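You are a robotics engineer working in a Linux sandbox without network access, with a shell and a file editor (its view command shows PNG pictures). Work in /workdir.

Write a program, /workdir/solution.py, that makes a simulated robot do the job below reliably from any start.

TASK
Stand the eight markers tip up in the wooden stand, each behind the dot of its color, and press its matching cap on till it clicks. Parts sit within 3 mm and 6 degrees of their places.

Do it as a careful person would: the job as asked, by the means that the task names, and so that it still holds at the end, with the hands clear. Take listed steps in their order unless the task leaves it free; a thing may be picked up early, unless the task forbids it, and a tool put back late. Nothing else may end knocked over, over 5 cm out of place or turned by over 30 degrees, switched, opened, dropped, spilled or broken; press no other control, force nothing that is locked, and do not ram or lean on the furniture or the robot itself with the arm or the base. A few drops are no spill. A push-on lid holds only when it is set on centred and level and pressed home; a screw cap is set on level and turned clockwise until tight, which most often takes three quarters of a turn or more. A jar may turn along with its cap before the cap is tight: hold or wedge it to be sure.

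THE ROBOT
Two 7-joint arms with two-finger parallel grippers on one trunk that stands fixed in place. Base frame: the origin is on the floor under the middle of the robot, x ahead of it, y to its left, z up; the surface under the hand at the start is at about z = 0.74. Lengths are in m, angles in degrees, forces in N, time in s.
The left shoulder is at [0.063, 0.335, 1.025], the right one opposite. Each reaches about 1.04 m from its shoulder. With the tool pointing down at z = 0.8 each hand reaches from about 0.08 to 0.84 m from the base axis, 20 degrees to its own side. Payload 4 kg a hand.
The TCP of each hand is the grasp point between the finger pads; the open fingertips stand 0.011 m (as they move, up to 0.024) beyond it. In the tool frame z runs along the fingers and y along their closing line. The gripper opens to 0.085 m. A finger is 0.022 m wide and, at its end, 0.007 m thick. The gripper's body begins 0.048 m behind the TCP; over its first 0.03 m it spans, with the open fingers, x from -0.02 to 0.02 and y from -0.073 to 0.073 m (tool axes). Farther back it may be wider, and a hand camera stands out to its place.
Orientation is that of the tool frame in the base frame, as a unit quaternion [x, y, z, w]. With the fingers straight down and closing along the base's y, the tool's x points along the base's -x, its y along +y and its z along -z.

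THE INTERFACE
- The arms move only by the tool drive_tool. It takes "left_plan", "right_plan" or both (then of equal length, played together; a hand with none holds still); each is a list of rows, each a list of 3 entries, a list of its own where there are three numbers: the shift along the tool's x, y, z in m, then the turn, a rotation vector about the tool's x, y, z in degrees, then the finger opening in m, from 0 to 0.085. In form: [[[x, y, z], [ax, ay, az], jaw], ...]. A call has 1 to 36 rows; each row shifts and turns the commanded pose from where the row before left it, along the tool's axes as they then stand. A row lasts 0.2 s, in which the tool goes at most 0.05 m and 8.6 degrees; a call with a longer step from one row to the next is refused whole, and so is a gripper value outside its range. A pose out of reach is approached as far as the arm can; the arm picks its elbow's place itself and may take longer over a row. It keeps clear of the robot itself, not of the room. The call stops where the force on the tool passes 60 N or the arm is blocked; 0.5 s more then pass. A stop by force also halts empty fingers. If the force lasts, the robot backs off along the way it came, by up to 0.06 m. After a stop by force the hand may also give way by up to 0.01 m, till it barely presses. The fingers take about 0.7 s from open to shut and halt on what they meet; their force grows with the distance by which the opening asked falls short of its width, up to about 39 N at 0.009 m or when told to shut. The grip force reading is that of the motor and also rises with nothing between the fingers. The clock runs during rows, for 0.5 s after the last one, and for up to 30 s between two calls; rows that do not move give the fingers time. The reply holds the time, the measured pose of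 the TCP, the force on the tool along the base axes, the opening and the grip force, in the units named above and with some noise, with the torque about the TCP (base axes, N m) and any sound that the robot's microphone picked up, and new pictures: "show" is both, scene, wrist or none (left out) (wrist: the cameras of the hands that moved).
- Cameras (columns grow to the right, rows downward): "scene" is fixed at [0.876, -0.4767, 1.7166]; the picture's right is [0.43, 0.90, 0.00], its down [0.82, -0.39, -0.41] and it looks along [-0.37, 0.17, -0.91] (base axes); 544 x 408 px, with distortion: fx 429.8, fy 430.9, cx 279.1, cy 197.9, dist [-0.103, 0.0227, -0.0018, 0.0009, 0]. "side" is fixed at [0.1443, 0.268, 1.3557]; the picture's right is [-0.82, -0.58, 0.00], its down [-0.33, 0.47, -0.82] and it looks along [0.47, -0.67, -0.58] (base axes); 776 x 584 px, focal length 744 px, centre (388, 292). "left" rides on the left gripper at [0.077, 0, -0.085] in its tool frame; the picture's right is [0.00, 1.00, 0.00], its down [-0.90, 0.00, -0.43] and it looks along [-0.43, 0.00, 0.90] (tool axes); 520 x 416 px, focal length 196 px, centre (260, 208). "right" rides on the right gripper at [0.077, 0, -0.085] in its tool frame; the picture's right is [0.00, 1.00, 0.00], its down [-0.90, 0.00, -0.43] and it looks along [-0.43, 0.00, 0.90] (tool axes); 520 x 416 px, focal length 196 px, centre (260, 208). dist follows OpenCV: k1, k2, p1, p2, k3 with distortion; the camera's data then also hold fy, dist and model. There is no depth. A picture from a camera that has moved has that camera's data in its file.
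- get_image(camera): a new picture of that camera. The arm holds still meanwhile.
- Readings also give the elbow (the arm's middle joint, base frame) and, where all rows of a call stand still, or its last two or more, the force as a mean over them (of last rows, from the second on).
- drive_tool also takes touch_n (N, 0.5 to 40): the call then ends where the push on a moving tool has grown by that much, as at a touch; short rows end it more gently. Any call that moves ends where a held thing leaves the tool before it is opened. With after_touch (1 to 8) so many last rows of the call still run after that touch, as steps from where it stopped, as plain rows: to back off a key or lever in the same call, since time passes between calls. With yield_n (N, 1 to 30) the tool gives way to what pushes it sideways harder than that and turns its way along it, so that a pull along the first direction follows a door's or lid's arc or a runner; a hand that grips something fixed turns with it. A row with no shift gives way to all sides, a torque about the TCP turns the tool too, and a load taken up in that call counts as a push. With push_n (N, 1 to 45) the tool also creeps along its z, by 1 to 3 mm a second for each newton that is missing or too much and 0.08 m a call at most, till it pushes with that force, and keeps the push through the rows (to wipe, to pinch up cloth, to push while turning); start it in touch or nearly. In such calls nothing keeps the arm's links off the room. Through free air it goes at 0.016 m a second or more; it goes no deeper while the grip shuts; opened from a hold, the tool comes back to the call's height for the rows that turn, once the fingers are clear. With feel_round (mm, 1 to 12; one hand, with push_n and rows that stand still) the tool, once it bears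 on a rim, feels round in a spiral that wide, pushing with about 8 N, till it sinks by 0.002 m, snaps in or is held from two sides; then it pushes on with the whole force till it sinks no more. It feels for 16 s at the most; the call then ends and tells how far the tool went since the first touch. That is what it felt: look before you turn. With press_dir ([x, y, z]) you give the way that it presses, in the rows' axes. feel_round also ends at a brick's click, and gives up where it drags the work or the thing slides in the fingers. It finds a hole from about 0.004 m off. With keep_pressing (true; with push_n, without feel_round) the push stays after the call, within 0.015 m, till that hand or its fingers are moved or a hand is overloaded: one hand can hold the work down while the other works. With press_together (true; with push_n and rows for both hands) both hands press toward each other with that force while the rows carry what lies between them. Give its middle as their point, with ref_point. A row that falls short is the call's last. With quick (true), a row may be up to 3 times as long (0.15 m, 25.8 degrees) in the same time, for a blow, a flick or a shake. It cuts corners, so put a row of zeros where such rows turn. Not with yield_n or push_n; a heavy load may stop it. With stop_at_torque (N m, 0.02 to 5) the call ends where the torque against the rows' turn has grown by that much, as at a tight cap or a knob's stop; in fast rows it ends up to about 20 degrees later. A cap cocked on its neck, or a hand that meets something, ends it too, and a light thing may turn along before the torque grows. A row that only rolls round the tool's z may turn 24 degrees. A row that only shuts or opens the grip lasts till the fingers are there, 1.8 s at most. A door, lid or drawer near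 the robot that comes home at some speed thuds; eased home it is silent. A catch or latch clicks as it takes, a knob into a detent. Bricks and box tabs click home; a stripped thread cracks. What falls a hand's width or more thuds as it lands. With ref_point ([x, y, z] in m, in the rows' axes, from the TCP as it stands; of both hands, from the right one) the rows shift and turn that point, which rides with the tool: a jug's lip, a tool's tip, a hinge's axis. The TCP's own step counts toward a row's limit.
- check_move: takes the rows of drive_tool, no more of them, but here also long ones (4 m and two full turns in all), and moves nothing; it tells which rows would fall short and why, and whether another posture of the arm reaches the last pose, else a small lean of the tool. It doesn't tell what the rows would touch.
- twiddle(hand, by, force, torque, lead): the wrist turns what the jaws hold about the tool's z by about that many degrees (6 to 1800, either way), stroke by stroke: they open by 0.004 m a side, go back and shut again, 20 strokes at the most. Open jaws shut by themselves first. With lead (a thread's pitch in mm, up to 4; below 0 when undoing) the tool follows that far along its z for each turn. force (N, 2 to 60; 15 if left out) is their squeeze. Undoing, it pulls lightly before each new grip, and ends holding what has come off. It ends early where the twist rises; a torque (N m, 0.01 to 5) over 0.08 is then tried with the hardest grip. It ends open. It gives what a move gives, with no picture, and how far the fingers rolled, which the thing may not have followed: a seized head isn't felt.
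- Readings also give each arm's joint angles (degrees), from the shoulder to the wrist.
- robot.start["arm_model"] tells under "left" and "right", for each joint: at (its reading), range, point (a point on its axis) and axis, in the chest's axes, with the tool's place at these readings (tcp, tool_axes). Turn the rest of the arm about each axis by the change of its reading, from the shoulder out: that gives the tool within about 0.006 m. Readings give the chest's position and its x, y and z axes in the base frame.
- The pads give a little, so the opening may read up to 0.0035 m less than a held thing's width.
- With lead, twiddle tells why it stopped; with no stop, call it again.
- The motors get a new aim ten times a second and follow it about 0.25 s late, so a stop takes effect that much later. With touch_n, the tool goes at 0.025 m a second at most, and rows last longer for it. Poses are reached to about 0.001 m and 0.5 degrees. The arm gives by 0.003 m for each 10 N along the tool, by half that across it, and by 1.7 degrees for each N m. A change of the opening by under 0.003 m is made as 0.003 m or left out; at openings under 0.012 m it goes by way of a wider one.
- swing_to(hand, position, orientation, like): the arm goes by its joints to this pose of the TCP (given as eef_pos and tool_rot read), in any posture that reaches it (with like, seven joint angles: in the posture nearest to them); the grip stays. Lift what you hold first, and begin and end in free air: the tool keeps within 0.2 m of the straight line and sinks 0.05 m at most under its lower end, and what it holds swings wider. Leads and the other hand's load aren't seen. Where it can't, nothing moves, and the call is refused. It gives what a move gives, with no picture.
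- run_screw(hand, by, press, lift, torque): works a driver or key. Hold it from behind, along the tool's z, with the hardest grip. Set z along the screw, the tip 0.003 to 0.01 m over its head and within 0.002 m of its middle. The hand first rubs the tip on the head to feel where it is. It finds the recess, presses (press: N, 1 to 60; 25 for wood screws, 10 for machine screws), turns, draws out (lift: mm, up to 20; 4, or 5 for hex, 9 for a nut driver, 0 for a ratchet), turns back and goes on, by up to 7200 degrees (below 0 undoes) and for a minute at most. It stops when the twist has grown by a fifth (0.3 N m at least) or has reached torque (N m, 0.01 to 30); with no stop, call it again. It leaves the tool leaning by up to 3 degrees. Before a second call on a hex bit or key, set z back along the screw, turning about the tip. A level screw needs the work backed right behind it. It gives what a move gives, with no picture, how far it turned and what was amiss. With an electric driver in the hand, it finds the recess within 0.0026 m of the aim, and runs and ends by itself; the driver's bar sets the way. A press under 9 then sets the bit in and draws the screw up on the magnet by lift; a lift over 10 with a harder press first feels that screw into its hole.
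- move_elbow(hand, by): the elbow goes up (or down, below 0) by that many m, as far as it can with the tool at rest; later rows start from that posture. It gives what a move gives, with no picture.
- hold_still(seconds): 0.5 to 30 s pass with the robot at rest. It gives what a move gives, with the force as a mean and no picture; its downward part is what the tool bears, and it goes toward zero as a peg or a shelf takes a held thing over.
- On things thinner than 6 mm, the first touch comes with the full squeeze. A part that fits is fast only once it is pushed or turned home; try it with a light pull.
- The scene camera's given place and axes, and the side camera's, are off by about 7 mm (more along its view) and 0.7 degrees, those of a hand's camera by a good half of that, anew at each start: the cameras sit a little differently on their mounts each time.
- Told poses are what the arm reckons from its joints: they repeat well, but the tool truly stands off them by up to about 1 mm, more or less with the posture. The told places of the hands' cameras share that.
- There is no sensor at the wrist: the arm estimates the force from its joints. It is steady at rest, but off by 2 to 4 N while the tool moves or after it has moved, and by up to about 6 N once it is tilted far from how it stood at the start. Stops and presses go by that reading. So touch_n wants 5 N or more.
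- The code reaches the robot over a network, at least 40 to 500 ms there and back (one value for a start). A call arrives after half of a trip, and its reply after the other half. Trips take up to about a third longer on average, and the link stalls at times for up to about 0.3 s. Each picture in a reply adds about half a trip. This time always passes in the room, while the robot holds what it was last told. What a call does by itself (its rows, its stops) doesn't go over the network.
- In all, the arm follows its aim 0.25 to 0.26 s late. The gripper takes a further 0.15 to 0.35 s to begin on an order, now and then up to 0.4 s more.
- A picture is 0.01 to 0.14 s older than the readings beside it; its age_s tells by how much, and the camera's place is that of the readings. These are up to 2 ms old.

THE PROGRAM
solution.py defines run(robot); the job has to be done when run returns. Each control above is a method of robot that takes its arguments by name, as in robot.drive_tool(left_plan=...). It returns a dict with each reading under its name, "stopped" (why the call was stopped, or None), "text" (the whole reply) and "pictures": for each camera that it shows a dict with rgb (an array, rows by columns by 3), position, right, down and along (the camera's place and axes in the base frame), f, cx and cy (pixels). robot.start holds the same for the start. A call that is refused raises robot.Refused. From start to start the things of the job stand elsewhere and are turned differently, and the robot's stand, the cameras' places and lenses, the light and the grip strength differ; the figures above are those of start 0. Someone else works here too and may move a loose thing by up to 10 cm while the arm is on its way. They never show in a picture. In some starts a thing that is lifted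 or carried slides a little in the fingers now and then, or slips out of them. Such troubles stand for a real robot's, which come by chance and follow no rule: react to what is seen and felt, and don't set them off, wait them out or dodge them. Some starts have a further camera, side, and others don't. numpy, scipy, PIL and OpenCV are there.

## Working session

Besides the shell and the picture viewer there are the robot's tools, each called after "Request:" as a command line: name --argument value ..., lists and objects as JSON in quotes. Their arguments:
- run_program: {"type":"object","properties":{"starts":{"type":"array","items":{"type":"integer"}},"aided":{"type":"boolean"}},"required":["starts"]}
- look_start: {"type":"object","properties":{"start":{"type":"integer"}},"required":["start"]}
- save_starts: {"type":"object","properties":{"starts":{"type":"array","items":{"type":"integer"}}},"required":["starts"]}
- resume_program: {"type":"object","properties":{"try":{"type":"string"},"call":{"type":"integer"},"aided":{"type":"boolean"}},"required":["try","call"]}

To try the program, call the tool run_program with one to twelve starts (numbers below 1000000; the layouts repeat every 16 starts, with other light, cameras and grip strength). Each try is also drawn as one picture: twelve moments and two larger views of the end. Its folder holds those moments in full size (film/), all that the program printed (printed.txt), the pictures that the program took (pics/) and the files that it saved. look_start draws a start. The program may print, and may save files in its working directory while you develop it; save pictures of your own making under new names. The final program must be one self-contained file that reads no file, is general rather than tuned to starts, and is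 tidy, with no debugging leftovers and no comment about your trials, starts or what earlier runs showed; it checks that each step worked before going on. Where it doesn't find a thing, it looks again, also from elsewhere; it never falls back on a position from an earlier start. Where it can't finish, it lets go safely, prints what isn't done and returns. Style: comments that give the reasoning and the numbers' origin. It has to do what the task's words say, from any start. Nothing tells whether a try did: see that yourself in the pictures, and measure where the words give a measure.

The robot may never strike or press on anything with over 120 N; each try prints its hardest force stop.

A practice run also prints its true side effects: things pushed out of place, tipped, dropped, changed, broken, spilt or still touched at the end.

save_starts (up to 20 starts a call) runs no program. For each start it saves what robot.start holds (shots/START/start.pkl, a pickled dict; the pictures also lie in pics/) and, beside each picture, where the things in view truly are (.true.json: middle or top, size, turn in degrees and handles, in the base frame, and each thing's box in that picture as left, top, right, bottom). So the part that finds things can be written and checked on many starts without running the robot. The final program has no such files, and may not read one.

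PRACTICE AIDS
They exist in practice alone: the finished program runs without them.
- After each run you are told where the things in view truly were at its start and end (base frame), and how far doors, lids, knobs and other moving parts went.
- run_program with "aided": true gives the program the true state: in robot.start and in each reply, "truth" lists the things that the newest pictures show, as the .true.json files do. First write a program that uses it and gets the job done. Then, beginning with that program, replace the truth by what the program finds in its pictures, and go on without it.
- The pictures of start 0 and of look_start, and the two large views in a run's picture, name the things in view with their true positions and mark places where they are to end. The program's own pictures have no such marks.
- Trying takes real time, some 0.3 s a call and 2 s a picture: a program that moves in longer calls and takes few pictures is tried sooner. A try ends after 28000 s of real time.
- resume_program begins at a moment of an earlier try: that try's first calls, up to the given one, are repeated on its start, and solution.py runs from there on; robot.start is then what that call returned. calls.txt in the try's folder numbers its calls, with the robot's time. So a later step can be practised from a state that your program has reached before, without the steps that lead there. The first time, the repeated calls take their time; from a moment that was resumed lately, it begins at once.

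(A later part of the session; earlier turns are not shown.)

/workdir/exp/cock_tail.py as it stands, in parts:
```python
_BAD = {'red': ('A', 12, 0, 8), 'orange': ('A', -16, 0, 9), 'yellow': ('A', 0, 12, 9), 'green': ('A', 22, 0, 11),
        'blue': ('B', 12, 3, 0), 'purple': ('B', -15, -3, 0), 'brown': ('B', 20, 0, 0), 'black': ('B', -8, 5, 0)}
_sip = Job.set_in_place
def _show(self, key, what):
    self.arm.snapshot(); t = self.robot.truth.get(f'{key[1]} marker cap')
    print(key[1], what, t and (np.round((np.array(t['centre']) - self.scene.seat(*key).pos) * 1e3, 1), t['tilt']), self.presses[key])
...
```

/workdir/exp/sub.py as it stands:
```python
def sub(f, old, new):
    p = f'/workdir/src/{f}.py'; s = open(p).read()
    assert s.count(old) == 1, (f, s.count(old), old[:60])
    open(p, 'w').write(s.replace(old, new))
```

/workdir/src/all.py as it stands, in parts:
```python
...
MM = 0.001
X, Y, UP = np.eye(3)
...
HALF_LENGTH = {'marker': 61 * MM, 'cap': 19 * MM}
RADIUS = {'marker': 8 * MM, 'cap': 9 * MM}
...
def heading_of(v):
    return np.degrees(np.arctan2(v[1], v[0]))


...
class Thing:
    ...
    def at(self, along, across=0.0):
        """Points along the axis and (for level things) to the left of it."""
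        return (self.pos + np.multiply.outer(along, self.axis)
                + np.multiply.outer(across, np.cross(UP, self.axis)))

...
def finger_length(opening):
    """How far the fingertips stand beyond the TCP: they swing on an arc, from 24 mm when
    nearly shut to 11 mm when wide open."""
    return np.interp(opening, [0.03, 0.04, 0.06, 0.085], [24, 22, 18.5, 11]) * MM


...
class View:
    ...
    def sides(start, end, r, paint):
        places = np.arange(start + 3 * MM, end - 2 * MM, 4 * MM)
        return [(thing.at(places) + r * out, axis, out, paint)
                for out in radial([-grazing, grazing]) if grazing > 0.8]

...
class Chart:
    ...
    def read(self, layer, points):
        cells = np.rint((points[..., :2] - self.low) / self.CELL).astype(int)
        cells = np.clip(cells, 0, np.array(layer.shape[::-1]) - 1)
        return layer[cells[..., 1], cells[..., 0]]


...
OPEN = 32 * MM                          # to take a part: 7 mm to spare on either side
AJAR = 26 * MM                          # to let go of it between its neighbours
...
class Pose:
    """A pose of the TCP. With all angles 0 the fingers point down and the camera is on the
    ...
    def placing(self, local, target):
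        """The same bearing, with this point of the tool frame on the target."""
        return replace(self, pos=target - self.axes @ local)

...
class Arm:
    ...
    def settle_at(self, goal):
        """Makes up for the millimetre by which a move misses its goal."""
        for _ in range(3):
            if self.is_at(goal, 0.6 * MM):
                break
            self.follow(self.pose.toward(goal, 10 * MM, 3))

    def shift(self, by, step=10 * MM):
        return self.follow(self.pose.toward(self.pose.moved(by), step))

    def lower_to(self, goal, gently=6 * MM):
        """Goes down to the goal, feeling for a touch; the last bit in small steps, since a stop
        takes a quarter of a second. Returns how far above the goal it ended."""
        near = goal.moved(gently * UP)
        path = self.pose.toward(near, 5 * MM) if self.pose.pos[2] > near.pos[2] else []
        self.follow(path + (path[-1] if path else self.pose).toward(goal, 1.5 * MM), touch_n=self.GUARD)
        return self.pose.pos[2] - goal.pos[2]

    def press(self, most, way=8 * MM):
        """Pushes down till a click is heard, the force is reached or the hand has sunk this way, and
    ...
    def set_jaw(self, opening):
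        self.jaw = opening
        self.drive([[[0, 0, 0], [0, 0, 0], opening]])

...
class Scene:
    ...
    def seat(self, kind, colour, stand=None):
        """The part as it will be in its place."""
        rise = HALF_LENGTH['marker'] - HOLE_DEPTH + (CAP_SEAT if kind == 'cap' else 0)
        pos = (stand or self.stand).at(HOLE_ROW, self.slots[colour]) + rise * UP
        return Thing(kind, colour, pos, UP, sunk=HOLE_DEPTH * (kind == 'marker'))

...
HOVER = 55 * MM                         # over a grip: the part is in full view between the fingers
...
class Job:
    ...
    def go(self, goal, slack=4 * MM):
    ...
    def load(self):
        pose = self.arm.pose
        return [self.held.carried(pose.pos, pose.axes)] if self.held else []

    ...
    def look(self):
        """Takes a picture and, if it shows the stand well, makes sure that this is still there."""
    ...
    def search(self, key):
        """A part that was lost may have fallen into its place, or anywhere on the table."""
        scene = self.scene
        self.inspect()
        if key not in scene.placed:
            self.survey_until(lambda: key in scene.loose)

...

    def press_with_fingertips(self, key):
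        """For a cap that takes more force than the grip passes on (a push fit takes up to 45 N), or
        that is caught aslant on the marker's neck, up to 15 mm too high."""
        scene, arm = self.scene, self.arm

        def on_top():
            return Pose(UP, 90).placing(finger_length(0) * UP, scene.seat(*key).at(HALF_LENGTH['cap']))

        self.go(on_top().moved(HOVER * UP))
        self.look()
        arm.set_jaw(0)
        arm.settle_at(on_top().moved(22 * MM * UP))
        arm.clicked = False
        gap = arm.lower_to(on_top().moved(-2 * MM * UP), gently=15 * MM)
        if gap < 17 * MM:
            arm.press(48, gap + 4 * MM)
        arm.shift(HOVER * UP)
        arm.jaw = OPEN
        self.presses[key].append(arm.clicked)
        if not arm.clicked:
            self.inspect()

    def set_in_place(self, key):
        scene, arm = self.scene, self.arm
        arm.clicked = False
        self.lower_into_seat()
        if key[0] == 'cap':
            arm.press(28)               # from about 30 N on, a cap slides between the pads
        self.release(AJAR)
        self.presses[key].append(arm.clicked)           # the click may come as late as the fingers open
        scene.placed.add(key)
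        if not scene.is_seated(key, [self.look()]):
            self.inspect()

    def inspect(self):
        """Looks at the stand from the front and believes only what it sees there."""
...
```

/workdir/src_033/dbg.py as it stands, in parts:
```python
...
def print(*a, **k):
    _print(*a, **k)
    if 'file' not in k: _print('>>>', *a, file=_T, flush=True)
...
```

```bash
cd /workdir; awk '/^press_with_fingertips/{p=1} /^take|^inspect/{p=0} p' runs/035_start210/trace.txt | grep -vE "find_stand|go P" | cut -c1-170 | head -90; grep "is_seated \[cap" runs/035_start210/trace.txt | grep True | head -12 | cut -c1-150
```

```text
press_with_fingertips #31 [cap,red]
      #38 t796.7 [0.5942, -0.2483, 0.912] F [-0.9, 0.5, 2.4] w 0.0 stopped in row 9 (right hand): the force on the tool changed by as much as was asked; the 
   lower_to P([ 593.4 -247.3  901.2] [90.  0.  0.]) -> 0.0108 
      #40 t798.7 [0.5947, -0.2475, 0.9115] F [-0.4, 1.5, 10.9] w 0.0 
      #41 t799.7 [0.5949, -0.2479, 0.9112] F [-1.4, 1.4, 13.5] w 0.0 
      #42 t800.6 [0.5951, -0.2473, 0.9105] F [-0.6, 1.9, 19.4] w 0.0 
      #43 t801.6 [0.5951, -0.2469, 0.903] F [-3.3, 0.4, 12.7] w 0.0  heard: snap
>>> red after fingertips (array([-0.4,  0.3, -0.2]), 0) [False, True]
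press_with_fingertips #67 [cap,orange]
      #74 t849.1 [0.5914, -0.2835, 0.9121] F [-2.3, -1.2, 2.0] w 0.0 stopped in row 10 (right hand): the force on the tool changed by as much as was asked; the
   lower_to P([ 590.4 -283.2  901.1] [90.  0.  0.]) -> 0.0110 
      #76 t851.0 [0.5906, -0.2833, 0.9117] F [-1.2, 0.7, 10.7] w 0.0 
      #77 t852.0 [0.5916, -0.2833, 0.9115] F [-0.8, 2.1, 15.9] w 0.0 
      #78 t853.0 [0.5922, -0.2836, 0.9111] F [-1.8, 1.9, 20.8] w 0.0 
      #79 t854.0 [0.5936, -0.2834, 0.9109] F [-0.2, 2.2, 24.0] w 0.0 
      #80 t855.0 [0.5941, -0.2834, 0.9111] F [0.4, 1.0, 29.8] w 0.0 
      #81 t856.0 [0.5941, -0.2839, 0.911] F [0.4, 2.6, 34.0] w 0.0 
      #82 t857.0 [0.5949, -0.2838, 0.9107] F [0.3, 3.7, 36.8] w 0.0 
      #83 t858.0 [0.5952, -0.2839, 0.9106] F [0.0, 2.9, 41.5] w 0.0 
      #84 t859.0 [0.5959, -0.2839, 0.9105] F [0.7, 2.7, 46.0] w 0.0 
      #85 t859.9 [0.5968, -0.2833, 0.9105] F [-1.3, 2.4, 51.8] w 0.0 
press_with_fingertips #92 [cap,orange]
      #97 t884.5 [0.5915, -0.284, 0.9118] F [-1.1, 2.7, 2.8] w 0.0 stopped in row 11 (right hand): the force on the tool changed by as much as was asked; the
   lower_to P([ 590.4 -283.   901.2] [90.  0.  0.]) -> 0.0106 
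      #99 t886.5 [0.5915, -0.284, 0.9111] F [-1.5, 1.6, 11.6] w 0.0 
      #100 t887.5 [0.5926, -0.2833, 0.9107] F [-2.9, 2.6, 17.3] w 0.0 
      #101 t888.5 [0.5928, -0.2836, 0.9102] F [-1.1, 2.9, 18.7] w 0.0 
      #102 t889.5 [0.5911, -0.2838, 0.9032] F [-1.4, 0.5, 14.8] w 0.0  heard: snap
>>> orange after fingertips (array([-0.4,  0. , -0.2]), 0) [False, False, True]
press_with_fingertips #125 [cap,yellow]
      #131 t937.1 [0.5883, -0.3186, 0.9116] F [-0.5, 2.1, 1.4] w 0.0 stopped in row 11 (right hand): the force on the tool changed by as much as was asked; the
   lower_to P([ 587.2 -319.   901.3] [90.  0.  0.]) -> 0.0103 
      #133 t939.1 [0.5886, -0.3192, 0.9107] F [-3.4, 2.2, 12.2] w 0.0 
      #134 t940.1 [0.5894, -0.3195, 0.9104] F [-2.5, 1.9, 12.4] w 0.0 
      #135 t941.0 [0.5895, -0.3193, 0.9098] F [-2.9, 2.3, 18.2] w 0.0 
      #136 t942.0 [0.5893, -0.3196, 0.9031] F [-2.6, -0.5, 11.2] w 0.0  heard: snap
>>> yellow after fingertips (array([-0.2,  0. , -0.3]), 0) [False, True]
press_with_fingertips #160 [cap,green]
      #167 t988.5 [0.5841, -0.355, 0.9123] F [-1.6, 1.3, 0.9] w 0.0 stopped in row 10 (right hand): the force on the tool changed by as much as was asked; the
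   lower_to P([ 584.  -354.9  901.2] [90.  0.  0.]) -> 0.0111 
      #168 t989.5 [0.5844, -0.3545, 0.9121] F [-1.7, 0.5, 6.3] w 0.0 
      #169 t990.5 [0.5849, -0.3547, 0.9119] F [-2.0, 2.0, 11.4] w 0.0 
      #170 t991.5 [0.5851, -0.355, 0.9117] F [-2.4, 1.9, 16.2] w 0.0 
      #171 t992.5 [0.586, -0.3554, 0.9114] F [-2.4, 0.3, 21.3] w 0.0 
      #172 t993.5 [0.5863, -0.3555, 0.9112] F [-2.4, 1.7, 26.1] w 0.0 
      #173 t994.5 [0.5872, -0.3559, 0.9112] F [-3.3, 1.3, 30.1] w 0.0 
      #174 t995.4 [0.5873, -0.356, 0.9111] F [-1.8, 1.3, 35.2] w 0.0 
      #175 t996.4 [0.5885, -0.3565, 0.9112] F [-3.2, 2.7, 38.9] w 0.0 
      #176 t997.4 [0.5888, -0.3568, 0.9109] F [-3.2, 2.8, 44.2] w 0.0 
      #177 t998.4 [0.5902, -0.3575, 0.9111] F [-2.5, 0.2, 50.1] w 0.0 
press_with_fingertips #184 [cap,green]
      #191 t1024.2 [0.5853, -0.3565, 0.9122] F [-2.9, 3.1, 4.3] w 0.0 stopped in row 10 (right hand): the force on the tool changed by as much as was asked; the
   lower_to P([ 584.4 -354.9  901.1] [90.  0.  0.]) -> 0.0111 
      #193 t1026.2 [0.5858, -0.3557, 0.9118] F [-2.0, 2.2, 11.9] w 0.0 
      #194 t1027.2 [0.586, -0.3559, 0.9115] F [-1.6, 2.4, 16.6] w 0.0 
      #195 t1028.3 [0.5869, -0.3567, 0.9114] F [-1.9, 1.5, 21.2] w 0.0 
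      #196 t1029.3 [0.5869, -0.3566, 0.9113] F [-2.2, 1.2, 24.7] w 0.0 
      #197 t1030.3 [0.5878, -0.3568, 0.911] F [-1.6, 0.1, 29.5] w 0.0 
      #198 t1031.3 [0.5884, -0.3574, 0.9109] F [-2.3, -0.1, 34.4] w 0.0 
      #199 t1032.3 [0.5889, -0.3572, 0.9108] F [-1.0, 0.2, 38.6] w 0.0 
      #200 t1033.3 [0.5901, -0.358, 0.9108] F [-1.0, 1.1, 43.1] w 0.0 
      #201 t1034.3 [0.5912, -0.3552, 0.9089] F [-0.2, 3.1, 43.0] w 0.0 
      #202 t1035.3 [0.5918, -0.3555, 0.9086] F [0.2, 3.5, 49.5] w 0.0 
      #203 t1036.5 [0.5858, -0.3558, 0.9079] F [-0.2, 0.8, -0.1] w 0.0  heard: snap
>>> green after fingertips (array([-0.4,  0.9, -0.1]), 0) [False, False, True]
   is_seated [cap,red] [View10] -> True <red cap [ 593.8 -247.4  858.3] [-0.002 -0.005  1.   ] q0.75>
   is_seated [cap,orange] [View16] -> True <orange cap [ 590.6 -282.9  864.2] [0.005 0.002 1.   ] q0.92>
   is_seated [cap,red] [View18,View19] -> True <red cap [ 593.6 -247.4  859.4] [ 0.004 -0.003  1.   ] q0.98>
   is_seated [cap,orange] [View18,View19] -> True <orange cap [ 590.3 -283.2  861.2] [-0.003  0.006  1.   ] q0.49>
   is_seated [cap,yellow] [View24] -> True <yellow cap [ 587.1 -318.8  865.6] [-0.    -0.003  1.   ] q0.50>
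   is_seated [cap,green] [View30] -> True <green cap [ 583.9 -355.   856.3] [-0.003  0.     1.   ] q0.79>
   is_seated [cap,red] [View32,View33] -> True <red cap [ 593.6 -247.2  859.3] [ 0.004 -0.006  1.   ] q0.97>
   is_seated [cap,orange] [View32,View33] -> True <orange cap [ 590.3 -283.3  858.9] [0.003 0.006 1.   ] q0.90>
   is_seated [cap,yellow] [View32,View33] -> True <yellow cap [ 587.2 -319.   859. ] [ 0.006 -0.002  1.   ] q0.94>
   is_seated [cap,green] [View32,View33] -> True <green cap [ 584.3 -354.9  861.2] [ 0.005 -0.007  1.   ] q0.44>
   is_seated [cap,blue] [View48] -> True <blue cap [ 581.  -391.   858.3] [-0.004  0.007  1.   ] q0.99>
   is_seated [cap,purple] [View62] -> True <purple cap [ 577.9 -426.8  859.6] [-0.005  0.006  1.   ] q0.99>
```

```bash
cd /workdir && cat > /tmp/ed3.py <<'E'
exec(open('/workdir/exp/sub.py').read())
s=open('/workdir/src/p4.py').read()
a=s.index('    def press_with_fingertips'); b=s.index('    def set_in_place')
s=s[:a]+'''    def over_cap(self, key, height, yaw=90):
        """The pose that has the fingertips this high over the top of the cap, were it pressed home."""
        top = self.scene.seat(*key).at(HALF_LENGTH['cap'] + height)
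        return Pose(top, yaw).placing(finger_length(0) * UP, top)

    def touch_cap(self, key):
        """Sets the shut fingertips on a cap. Returns by how much it stands too high."""
        self.go(self.over_cap(key, HOVER))
        self.look()
        self.arm.set_jaw(0)
        self.arm.settle_at(self.over_cap(key, 22 * MM))
        return self.arm.lower_to(self.over_cap(key, -2 * MM), gently=15 * MM) - 2 * MM

    def square_cap(self, key):
        """Brings an aslant cap upright by shutting the fingers to its width, from two sides.
        On the diagonals they have room between its neighbours."""
        arm, wide = self.arm, 42 * MM   # its top may be 10 mm off the marker's axis
        for turn in (45, 135):
            yaw = (heading_of(self.scene.stand.axis) + 90) % 180 - 90 + turn
            self.go(self.over_cap(key, 22 * MM, yaw))
            arm.set_jaw(wide)
            if arm.lower_to(self.over_cap(key, -6 * MM, yaw)) < 3 * MM:
                arm.set_jaw(2 * RADIUS['cap'] + 1.5 * MM)
                arm.set_jaw(AJAR)
        arm.jaw = OPEN

    def press_with_fingertips(self, key):
        """For a cap that didn't click in the grip: a push fit takes up to 45 N, more than the pads
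        pass on. One that is caught aslant on the marker's neck stands 8 mm too high."""
        arm = self.arm
        arm.clicked = False
        proud = self.touch_cap(key)
        if proud > 4 * MM:
            self.square_cap(key)
            proud = self.touch_cap(key)
        if proud < 15 * MM:
            arm.press(48, proud + 6 * MM)
        arm.shift(HOVER * UP)
        arm.jaw = OPEN
        self.presses[key].append(arm.clicked)
        if not arm.clicked:
            self.inspect()

'''+s[b:]
open('/workdir/src/p4.py','w').write(s)
s=open('/workdir/exp/cock_tail.py').read()
s=s.replace("""'blue': ('B', 12, 3, 0), 'purple': ('B', -15, -3, 0), 'brown': ('B', 20, 0, 0), 'black': ('B', -8, 5, 0)""","""'blue': ('A', 0, -17, 10), 'purple': ('A', -14, 14, 10), 'brown': ('B', 9, 1.5, 0), 'black': ('B', -12, -1, 0)""")
s+='''
_sq = Job.square_cap
def _sq2(self, key): _sq(self, key); _show(self, key, 'after square')
Job.square_cap = _sq2
'''
open('/workdir/exp/cock_tail.py','w').write(s)
E
python3 /tmp/ed3.py; python3 exp/mkresume.py 034_start210 412 >/dev/null && cat exp/cock_tail.py >> solution.py && python3 -m py_compile solution.py; rm -rf __pycache__; awk 'length>110' src/all.py
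```

```text
(no output)
```

Request:
resume_program --try "034_start210" --call 412 --aided true

```text
start 210: the program ran to its end; ended at 1971 s after 733 calls; force stops 0; side effects: none; picture: runs/036_start210/film.png
truly, at the start (base frame, m): marker stand middle [0.574, -0.372, 0.756], turned -95.0 degrees; red marker middle [0.593, -0.108, 0.76], turned -90.0 degrees; orange marker middle [0.593, -0.611, 0.76], turned -90.0 degrees; yellow marker middle [0.593, -0.014, 0.76], turned -90.0 degrees; green marker middle [0.593, -0.155, 0.76], turned -90.0 degrees; blue marker middle [0.593, -0.658, 0.76], turned -90.0 degrees; purple marker middle [0.593, -0.061, 0.76], turned -90.0 degrees; brown marker middle [0.593, -0.705, 0.76], turned -90.0 degrees; black marker middle [0.593, -0.564, 0.76], turned -90.0 degrees; red marker cap middle [0.676, -0.43, 0.759], turned -93.0 degrees; orange marker cap middle [0.659, -0.232, 0.749], turned -33.0 degrees; yellow marker cap middle [0.655, -0.338, 0.759], turned -98.0 degrees; green marker cap middle [0.671, -0.524, 0.759], turned -84.0 degrees; blue marker cap middle [0.655, -0.187, 0.759], turned -92.0 degrees; purple marker cap middle [0.652, -0.474, 0.749], turned -116.0 degrees; brown marker cap middle [0.651, -0.283, 0.759], turned -91.0 degrees
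truly, at the end (base frame, m): marker stand middle [0.574, -0.372, 0.756], turned -95.0 degrees; red marker middle [0.593, -0.247, 0.807], turned -71.0 degrees; orange marker middle [0.59, -0.283, 0.807], turned -16.0 degrees; yellow marker middle [0.586, -0.319, 0.807], turned -16.0 degrees; green marker middle [0.584, -0.354, 0.807], turned -61.0 degrees; blue marker middle [0.58, -0.391, 0.807], turned -39.0 degrees; purple marker middle [0.577, -0.426, 0.807], turned -81.0 degrees; brown marker middle [0.574, -0.463, 0.807], turned -39.0 degrees; black marker middle [0.571, -0.498, 0.807], turned -38.0 degrees; red marker cap middle [0.593, -0.247, 0.86], turned -107.0 degrees; orange marker cap middle [0.59, -0.283, 0.86], turned -69.0 degrees; yellow marker cap middle [0.586, -0.319, 0.86], turned 140.0 degrees; green marker cap middle [0.584, -0.354, 0.86], turned -98.0 degrees; blue marker cap middle [0.58, -0.391, 0.86], turned -114.0 degrees; purple marker cap middle [0.577, -0.427, 0.861], turned -78.0 degrees; brown marker cap middle [0.574, -0.463, 0.86], turned 178.0 degrees
red after bad A placed=True (array([-0.9, -2.8,  7.8]), 10) [False]
red after square (array([0.3, 0. , 0.7]), 0) [False]
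red after fingertips (array([-0.6,  0.4, -0.1]), 0) [False, True]
orange after bad A placed=True (array([1.6, 4. , 7.6]), 14) [False]
orange after square (array([1.5, 4.1, 7.9]), 13) [False]
orange after fingertips (array([-0.5,  0.1, -0.2]), 0) [False, True]
yellow after bad A placed=True (array([-0.2, -0.3,  0.8]), 0) [False]
yellow after fingertips (array([-0.3, -0. , -0.1]), 0) [False, True]
green after bad A placed=True (array([-1.3, -4.2,  7.9]), 17) [False]
green after square (array([-2.2, -3.9,  7.6]), 16) [False]
green after fingertips (array([-3.6, -4.1,  7.7]), 16) [False, False]
green after square (array([-3.1, -3.1,  6.8]), 13) [False, False]
green after fingertips (array([-0.3,  0.8, -0.2]), 0) [False, False, True]
blue after bad A placed=False (array([-5.5,  1.8,  7.8]), 16) [False]
blue after square (array([-5.9,  0.7,  7.8]), 16) [False]
blue after fingertips (array([-1.1, -0.4, -0.2]), 0) [False, True]
purple after bad A placed=True (array([3.4, 3.7, 7.8]), 17) [False]
purple after square (array([3.4, 1.8, 7.8]), 15) [False]
purple after fingertips (array([ 3.3, -0.3,  7.5]), 16) [False, False]
purple after square (array([4.5, 0.7, 7.9]), 15) [False, False]
purple after fingertips (array([ 2.2, -0.5,  6.6]), 12) [False, False, False]
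purple cap: it is gone
purple cap: it is gone
purple cap: it is gone
purple cap: it is gone
purple cap: it is gone
brown cap: it does not go in
black cap: it does not go in
Not done: the purple cap was not heard to click
calls [733, 172] real 1198 cpu 85
```

```bash
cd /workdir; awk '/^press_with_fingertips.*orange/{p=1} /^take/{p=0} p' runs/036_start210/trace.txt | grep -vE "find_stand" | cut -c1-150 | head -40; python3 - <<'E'
import pickle
log=pickle.load(open('/workdir/runs/036_start210/log.pkl','rb'))
import re
t=open('/workdir/runs/036_start210/trace.txt').read()
n=int(re.search(r'press_with_fingertips #(\d+) \[cap,orange',t).group(1))
for i in range(n+5,n+22):
    nm,kw,e=log[i]; print(i+1,len(kw['right_plan']),kw['right_plan'][-1][2],e['right_eef_pos'],e['right_gripper_width'],e['right_grasp_force'],e['right_contact_force'])
E
```

```text
press_with_fingertips #84 [cap,orange]
   go P([ 590.4 -283.   958.4] [90.  0.  0.]) -> None J[38, 45, 65, 77, -41, 82, -64] t874.0
      #91 t881.9 [0.5909, -0.2834, 0.9122] F [-1.4, 2.7, 2.2] w 0.0 stopped in row 10 (right hand): the force on the tool changed by as much as was as
   lower_to P([ 590.5 -283.1  901.1] [90.  0.  0.]) -> 0.0111 
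   go P([ 590.5 -283.1  925.1] [40.  0.  0.]) -> None J[40, 52, 74, 80, -50, 83, -108] t885.3
      #94 t889.7 [0.5906, -0.2826, 0.8968] F [-2.4, 0.9, 2.3] w 0.0425 
   lower_to P([ 590.5 -283.1  897.1] [40.  0.  0.]) -> -0.0003 
   go P([ 590.5 -283.1  925.1] [130.   0.   0.]) -> None J[34, 44, 55, 80, -36, 74, -27] t896.8
      #99 t900.7 [0.591, -0.2823, 0.8977] F [-2.5, 3.3, 1.3] w 0.0425 
   lower_to P([ 590.5 -283.1  897.1] [130.   0.   0.]) -> 0.0006 
>>> orange after square (array([1.5, 4.1, 7.9]), 13) [False]
   go P([ 590.5 -283.1  958.1] [90.  0.  0.]) -> None J[38, 46, 65, 77, -41, 82, -64] t907.6
      #107 t913.5 [0.5914, -0.2831, 0.9121] F [-1.4, 2.0, 2.0] w 0.0 stopped in row 9 (right hand): the force on the tool changed by as much as was as
   lower_to P([ 590.5 -283.1  901.2] [90.  0.  0.]) -> 0.0109 
      #108 t914.5 [0.5914, -0.2835, 0.9119] F [-3.8, 1.1, 6.4] w 0.0 
      #109 t915.5 [0.5922, -0.2835, 0.9116] F [-2.4, 0.4, 12.3] w 0.0 
      #110 t916.5 [0.5927, -0.2839, 0.9116] F [-3.1, 0.5, 17.0] w 0.0 
      #111 t917.5 [0.593, -0.2841, 0.9114] F [-1.9, 1.5, 19.8] w 0.0 
      #112 t918.5 [0.5937, -0.2846, 0.9103] F [-1.9, 2.3, 23.5] w 0.0 
      #113 t919.5 [0.5922, -0.2846, 0.903] F [-2.0, 0.4, 17.0] w 0.0  heard: snap
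>>> orange after fingertips (array([-0.5,  0.1, -0.2]), 0) [False, True]
90 1 0 [0.5907, -0.2827, 0.9248] 0.0 25.3 [0.1, 1.2, 0.7]
91 13 0 [0.5909, -0.2834, 0.9122] 0.0 20.7 [-1.4, 2.7, 2.2]
92 14 0 [0.59, -0.2828, 0.9251] 0.0 25.0 [-0.9, 2.2, 2.3]
93 1 0.042 [0.59, -0.2828, 0.9252] 0.0425 0.0 [-0.9, 2.2, 2.3]
94 10 0.042 [0.5906, -0.2826, 0.8968] 0.0425 0.2 [-2.4, 0.9, 2.3]
95 1 0.019500000000000003 [0.5907, -0.2829, 0.8965] 0.0191 0.2 [-1.5, 2.0, 1.1]
96 1 0.026000000000000002 [0.5907, -0.2829, 0.8966] 0.0265 0.1 [-1.5, 2.0, 1.1]
97 20 0.026000000000000002 [0.5902, -0.2832, 0.9248] 0.0265 0.2 [-2.0, 0.9, 1.8]
98 1 0.042 [0.5902, -0.2832, 0.9248] 0.0425 0.0 [-2.0, 1.0, 1.8]
99 10 0.042 [0.591, -0.2823, 0.8977] 0.0425 0.0 [-2.5, 3.3, 1.3]
100 1 0.019500000000000003 [0.591, -0.2824, 0.8978] 0.0191 0.1 [-2.5, 3.3, 1.3]
101 1 0.026000000000000002 [0.591, -0.2824, 0.8978] 0.0265 0.1 [-2.4, 3.4, 1.3]
102 1 0.032 [0.591, -0.2824, 0.8978] 0.0324 0.0 [-2.4, 3.3, 1.3]
103 14 0.032 [0.5902, -0.2838, 0.9575] 0.0324 0.1 [-2.7, 1.7, -0.3]
104 1 0.032 [0.5902, -0.2838, 0.9575] 0.0324 0.0 [-2.7, 1.7, -0.3]
105 1 0 [0.5902, -0.2838, 0.9575] 0.0 22.2 [-2.8, 1.7, -0.3]
106 4 0 [0.5903, -0.2827, 0.9253] 0.0 22.7 [-2.6, 1.1, 0.6]
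```

```bash
cd /workdir && grep -n -E "purple" runs/036_start210/trace.txt | cut -c1-190 | sed -n 8,70p
```

```text
293:   is_seated [marker,purple] [View43,View44] -> True <purple marker [ 578.8 -426.4  805.7] [-0.022  0.008  1.   ] q0.67>
310:   is_seated [cap,purple] [View45,View46] -> False <purple cap [ 578.3 -426.2  864.1] [-0.005 -0.005  1.   ] q0.18>
311:   is_seated [marker,purple] [View45,View46] -> True <purple marker [ 578.7 -426.3  805.5] [-0.022  0.012  1.   ] q0.71>
343:take #309 [cap,purple]
348:   find -> <purple cap [ 419.4 -539.1  759. ] [0. 0. 1.] q0.91> err [ 0.4 -1.1  0. ] tilt 0 [View49][cap,purple]
352:   find -> <purple cap [ 419.7 -539.3  759. ] [0. 0. 1.] q0.96> err [ 0.7 -1.3  0. ] tilt 0 [View50][cap,purple]
356:   grip View51 <purple cap [ 0.2  0.  24.4] [ 0.001  0.    -1.   ] q0.96> -> <purple cap [ 0.3  0.  24.5] [ 0.008 -0.    -1.   ] q0.84> err [ 0.2 -0.9  0. ] tilt 0
359:   grip View52 <purple cap [ 0.3  0.  24.5] [ 0.008 -0.    -1.   ] q0.84> -> <purple cap [ 0.4 -0.  24.4] [ 0.008 -0.    -1.   ] q0.77> err [ 0.5 -0.9 -0.3] tilt 0
364:   is_seated [cap,purple] [View53] -> True <purple cap [ 577.5 -426.6  862.4] [ 0.006 -0.003  1.   ] q0.58>
365:>>> purple after bad A placed=True (array([3.4, 3.7, 7.8]), 17) [False]
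366:press_with_fingertips #330 [cap,purple]
377:>>> purple after square (array([3.4, 1.8, 7.8]), 15) [False]
403:   is_seated [cap,purple] [View56,View57] -> True <purple cap [ 578.  -427.1  868.7] [ 0.008 -0.01   1.   ] q0.46>
408:>>> purple after fingertips (array([ 3.3, -0.3,  7.5]), 16) [False, False]
409:press_with_fingertips #369 [cap,purple]
420:>>> purple after square (array([4.5, 0.7, 7.9]), 15) [False, False]
445:   is_seated [cap,purple] [View60,View61] -> False <purple cap [ 578.7 -426.8  868.9] [ 0.016 -0.008  1.   ] q0.38>
446:   is_seated [marker,purple] [View60,View61] -> True <purple marker [ 577.4 -426.7  805.5] [-0.028  0.004  1.   ] q0.65>
451:>>> purple after fingertips (array([ 2.2, -0.5,  6.6]), 12) [False, False, False]
452:search #412 [cap,purple]
463:   is_seated [cap,purple] [View62,View63] -> False <purple cap [ 578.7 -426.9  868.7] [ 0.013 -0.01   1.   ] q0.39>
464:   is_seated [marker,purple] [View62,View63] -> True <purple marker [ 577.5 -426.7  805.2] [-0.033  0.01   0.999] q0.59>
484:   find -> None  [View64,View65,View66,View67][cap,purple]
493:   read_table -> None [(array([ 0.7161, -0.144 ,  0.74  ]), array([ 0.7781, -0.558 ,  0.74  ]))] table 0.7400396832036328 mount [-0.0016  0.003  -0.0015 -0.0007  0.0008 -0.0035] ['black'
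507:   find -> <purple cap [ 699.1 -329.8  749. ] [0.708 0.706 0.   ] q0.65> err [ 119.1   97.2 -118. ] tilt 12 [View69,View70,View71,View72][cap,purple]
513:   read_table -> None [(array([ 0.7163, -0.146 ,  0.74  ]), array([ 0.7783, -0.558 ,  0.74  ]))] table 0.7400396832036328 mount [-0.0016  0.003  -0.0015 -0.0007  0.0008 -0.0035] ['black'
514:take #436 [cap,purple]
522:   find -> None  [View74][cap,purple]
523:>>> purple cap: it is gone
525:search #440 [cap,purple]
536:   is_seated [cap,purple] [View75,View76] -> False <purple cap [ 578.8 -427.1  868.9] [ 0.01  -0.007  1.   ] q0.37>
537:   is_seated [marker,purple] [View75,View76] -> True <purple marker [ 577.5 -426.9  805.2] [-0.029  0.01   1.   ] q0.65>
556:   find -> None  [View77,View78,View79,View80][cap,purple]
564:   read_table -> None [(array([ 0.7162, -0.144 ,  0.74  ]), array([ 0.7782, -0.558 ,  0.74  ]))] table 0.7400396832036328 mount [-0.0016  0.003  -0.0015 -0.0007  0.0008 -0.0035] ['black'
580:   find -> <purple cap [ 697.1 -332.8  749. ] [0.781 0.625 0.   ] q0.74> err [ 117.1   94.2 -118. ] tilt 12 [View82,View83,View84,View85][cap,purple]
590:   read_table -> None [(array([ 0.7164, -0.146 ,  0.74  ]), array([ 0.7804, -0.558 ,  0.74  ]))] table 0.7400396832036328 mount [-0.0016  0.003  -0.0015 -0.0007  0.0008 -0.0035] ['black'
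591:take #464 [cap,purple]
599:   find -> None  [View87][cap,purple]
600:>>> purple cap: it is gone
602:search #468 [cap,purple]
613:   is_seated [cap,purple] [View88,View89] -> False <purple cap [ 578.4 -427.   868.9] [ 0.013 -0.013  1.   ] q0.38>
614:   is_seated [marker,purple] [View88,View89] -> True <purple marker [ 577.2 -426.8  805.3] [-0.028  0.007  1.   ] q0.65>
631:   find -> None  [View90,View91,View92,View93][cap,purple]
636:   read_table -> None [(array([ 0.7141, -0.144 ,  0.74  ]), array([ 0.7781, -0.558 ,  0.74  ]))] table 0.7400396832036328 mount [-0.0016  0.003  -0.0015 -0.0007  0.0008 -0.0035] ['black'
650:   find -> None  [View95,View96,View97,View98][cap,purple]
655:   read_table -> None [(array([ 0.716, -0.144,  0.74 ]), array([ 0.778, -0.558,  0.74 ]))] table 0.7400396832036328 mount [-0.0016  0.003  -0.0015 -0.0007  0.0008 -0.0035] ['black', 'bro
670:   find -> <purple cap [ 696.5 -332.4  749. ] [0.78  0.626 0.   ] q0.63> err [ 116.5   94.6 -118. ] tilt 12 [View100,View101,View102,View103][cap,purple]
675:   read_table -> None [(array([ 0.7163, -0.146 ,  0.74  ]), array([ 0.7803, -0.558 ,  0.74  ]))] table 0.7400396832036328 mount [-0.0016  0.003  -0.0015 -0.0007  0.0008 -0.0035] ['black'
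676:take #502 [cap,purple]
683:   find -> None  [View105][cap,purple]
684:>>> purple cap: it is gone
698:   find -> None  [View106,View107,View108,View109][cap,purple]
703:   read_table -> None [(array([ 0.714, -0.144,  0.74 ]), array([ 0.778, -0.558,  0.74 ]))] table 0.7400396832036328 mount [-0.0016  0.003  -0.0015 -0.0007  0.0008 -0.0035] ['black', 'bro
704:search #516 [cap,purple]
715:   is_seated [cap,purple] [View111,View112] -> False <purple cap [ 578.4 -427.1  868.5] [ 0.013 -0.012  1.   ] q0.40>
716:   is_seated [marker,purple] [View111,View112] -> True <purple marker [ 577.3 -426.8  805.4] [-0.029  0.01   1.   ] q0.63>
733:   find -> None  [View113,View114,View115,View116][cap,purple]
738:   read_table -> None [(array([ 0.7141, -0.144 ,  0.74  ]), array([ 0.7781, -0.558 ,  0.74  ]))] table 0.7400396832036328 mount [-0.0016  0.003  -0.0015 -0.0007  0.0008 -0.0035] ['black'
753:   find -> None  [View118,View119,View120,View121][cap,purple]
761:   read_table -> None [(array([ 0.7161, -0.144 ,  0.74  ]), array([ 0.7781, -0.558 ,  0.74  ]))] table 0.7400396832036328 mount [-0.0016  0.003  -0.0015 -0.0007  0.0008 -0.0035] ['black'
776:   find -> <purple cap [ 698.1 -330.2  749. ] [0.712 0.703 0.   ] q0.64> err [ 118.1   96.8 -118. ] tilt 12 [View123,View124,View125,View126][cap,purple]
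782:   read_table -> None [(array([ 0.7164, -0.146 ,  0.74  ]), array([ 0.7804, -0.558 ,  0.74  ]))] table 0.7400396832036328 mount [-0.0016  0.003  -0.0015 -0.0007  0.0008 -0.0035] ['black'
783:take #550 [cap,purple]
```

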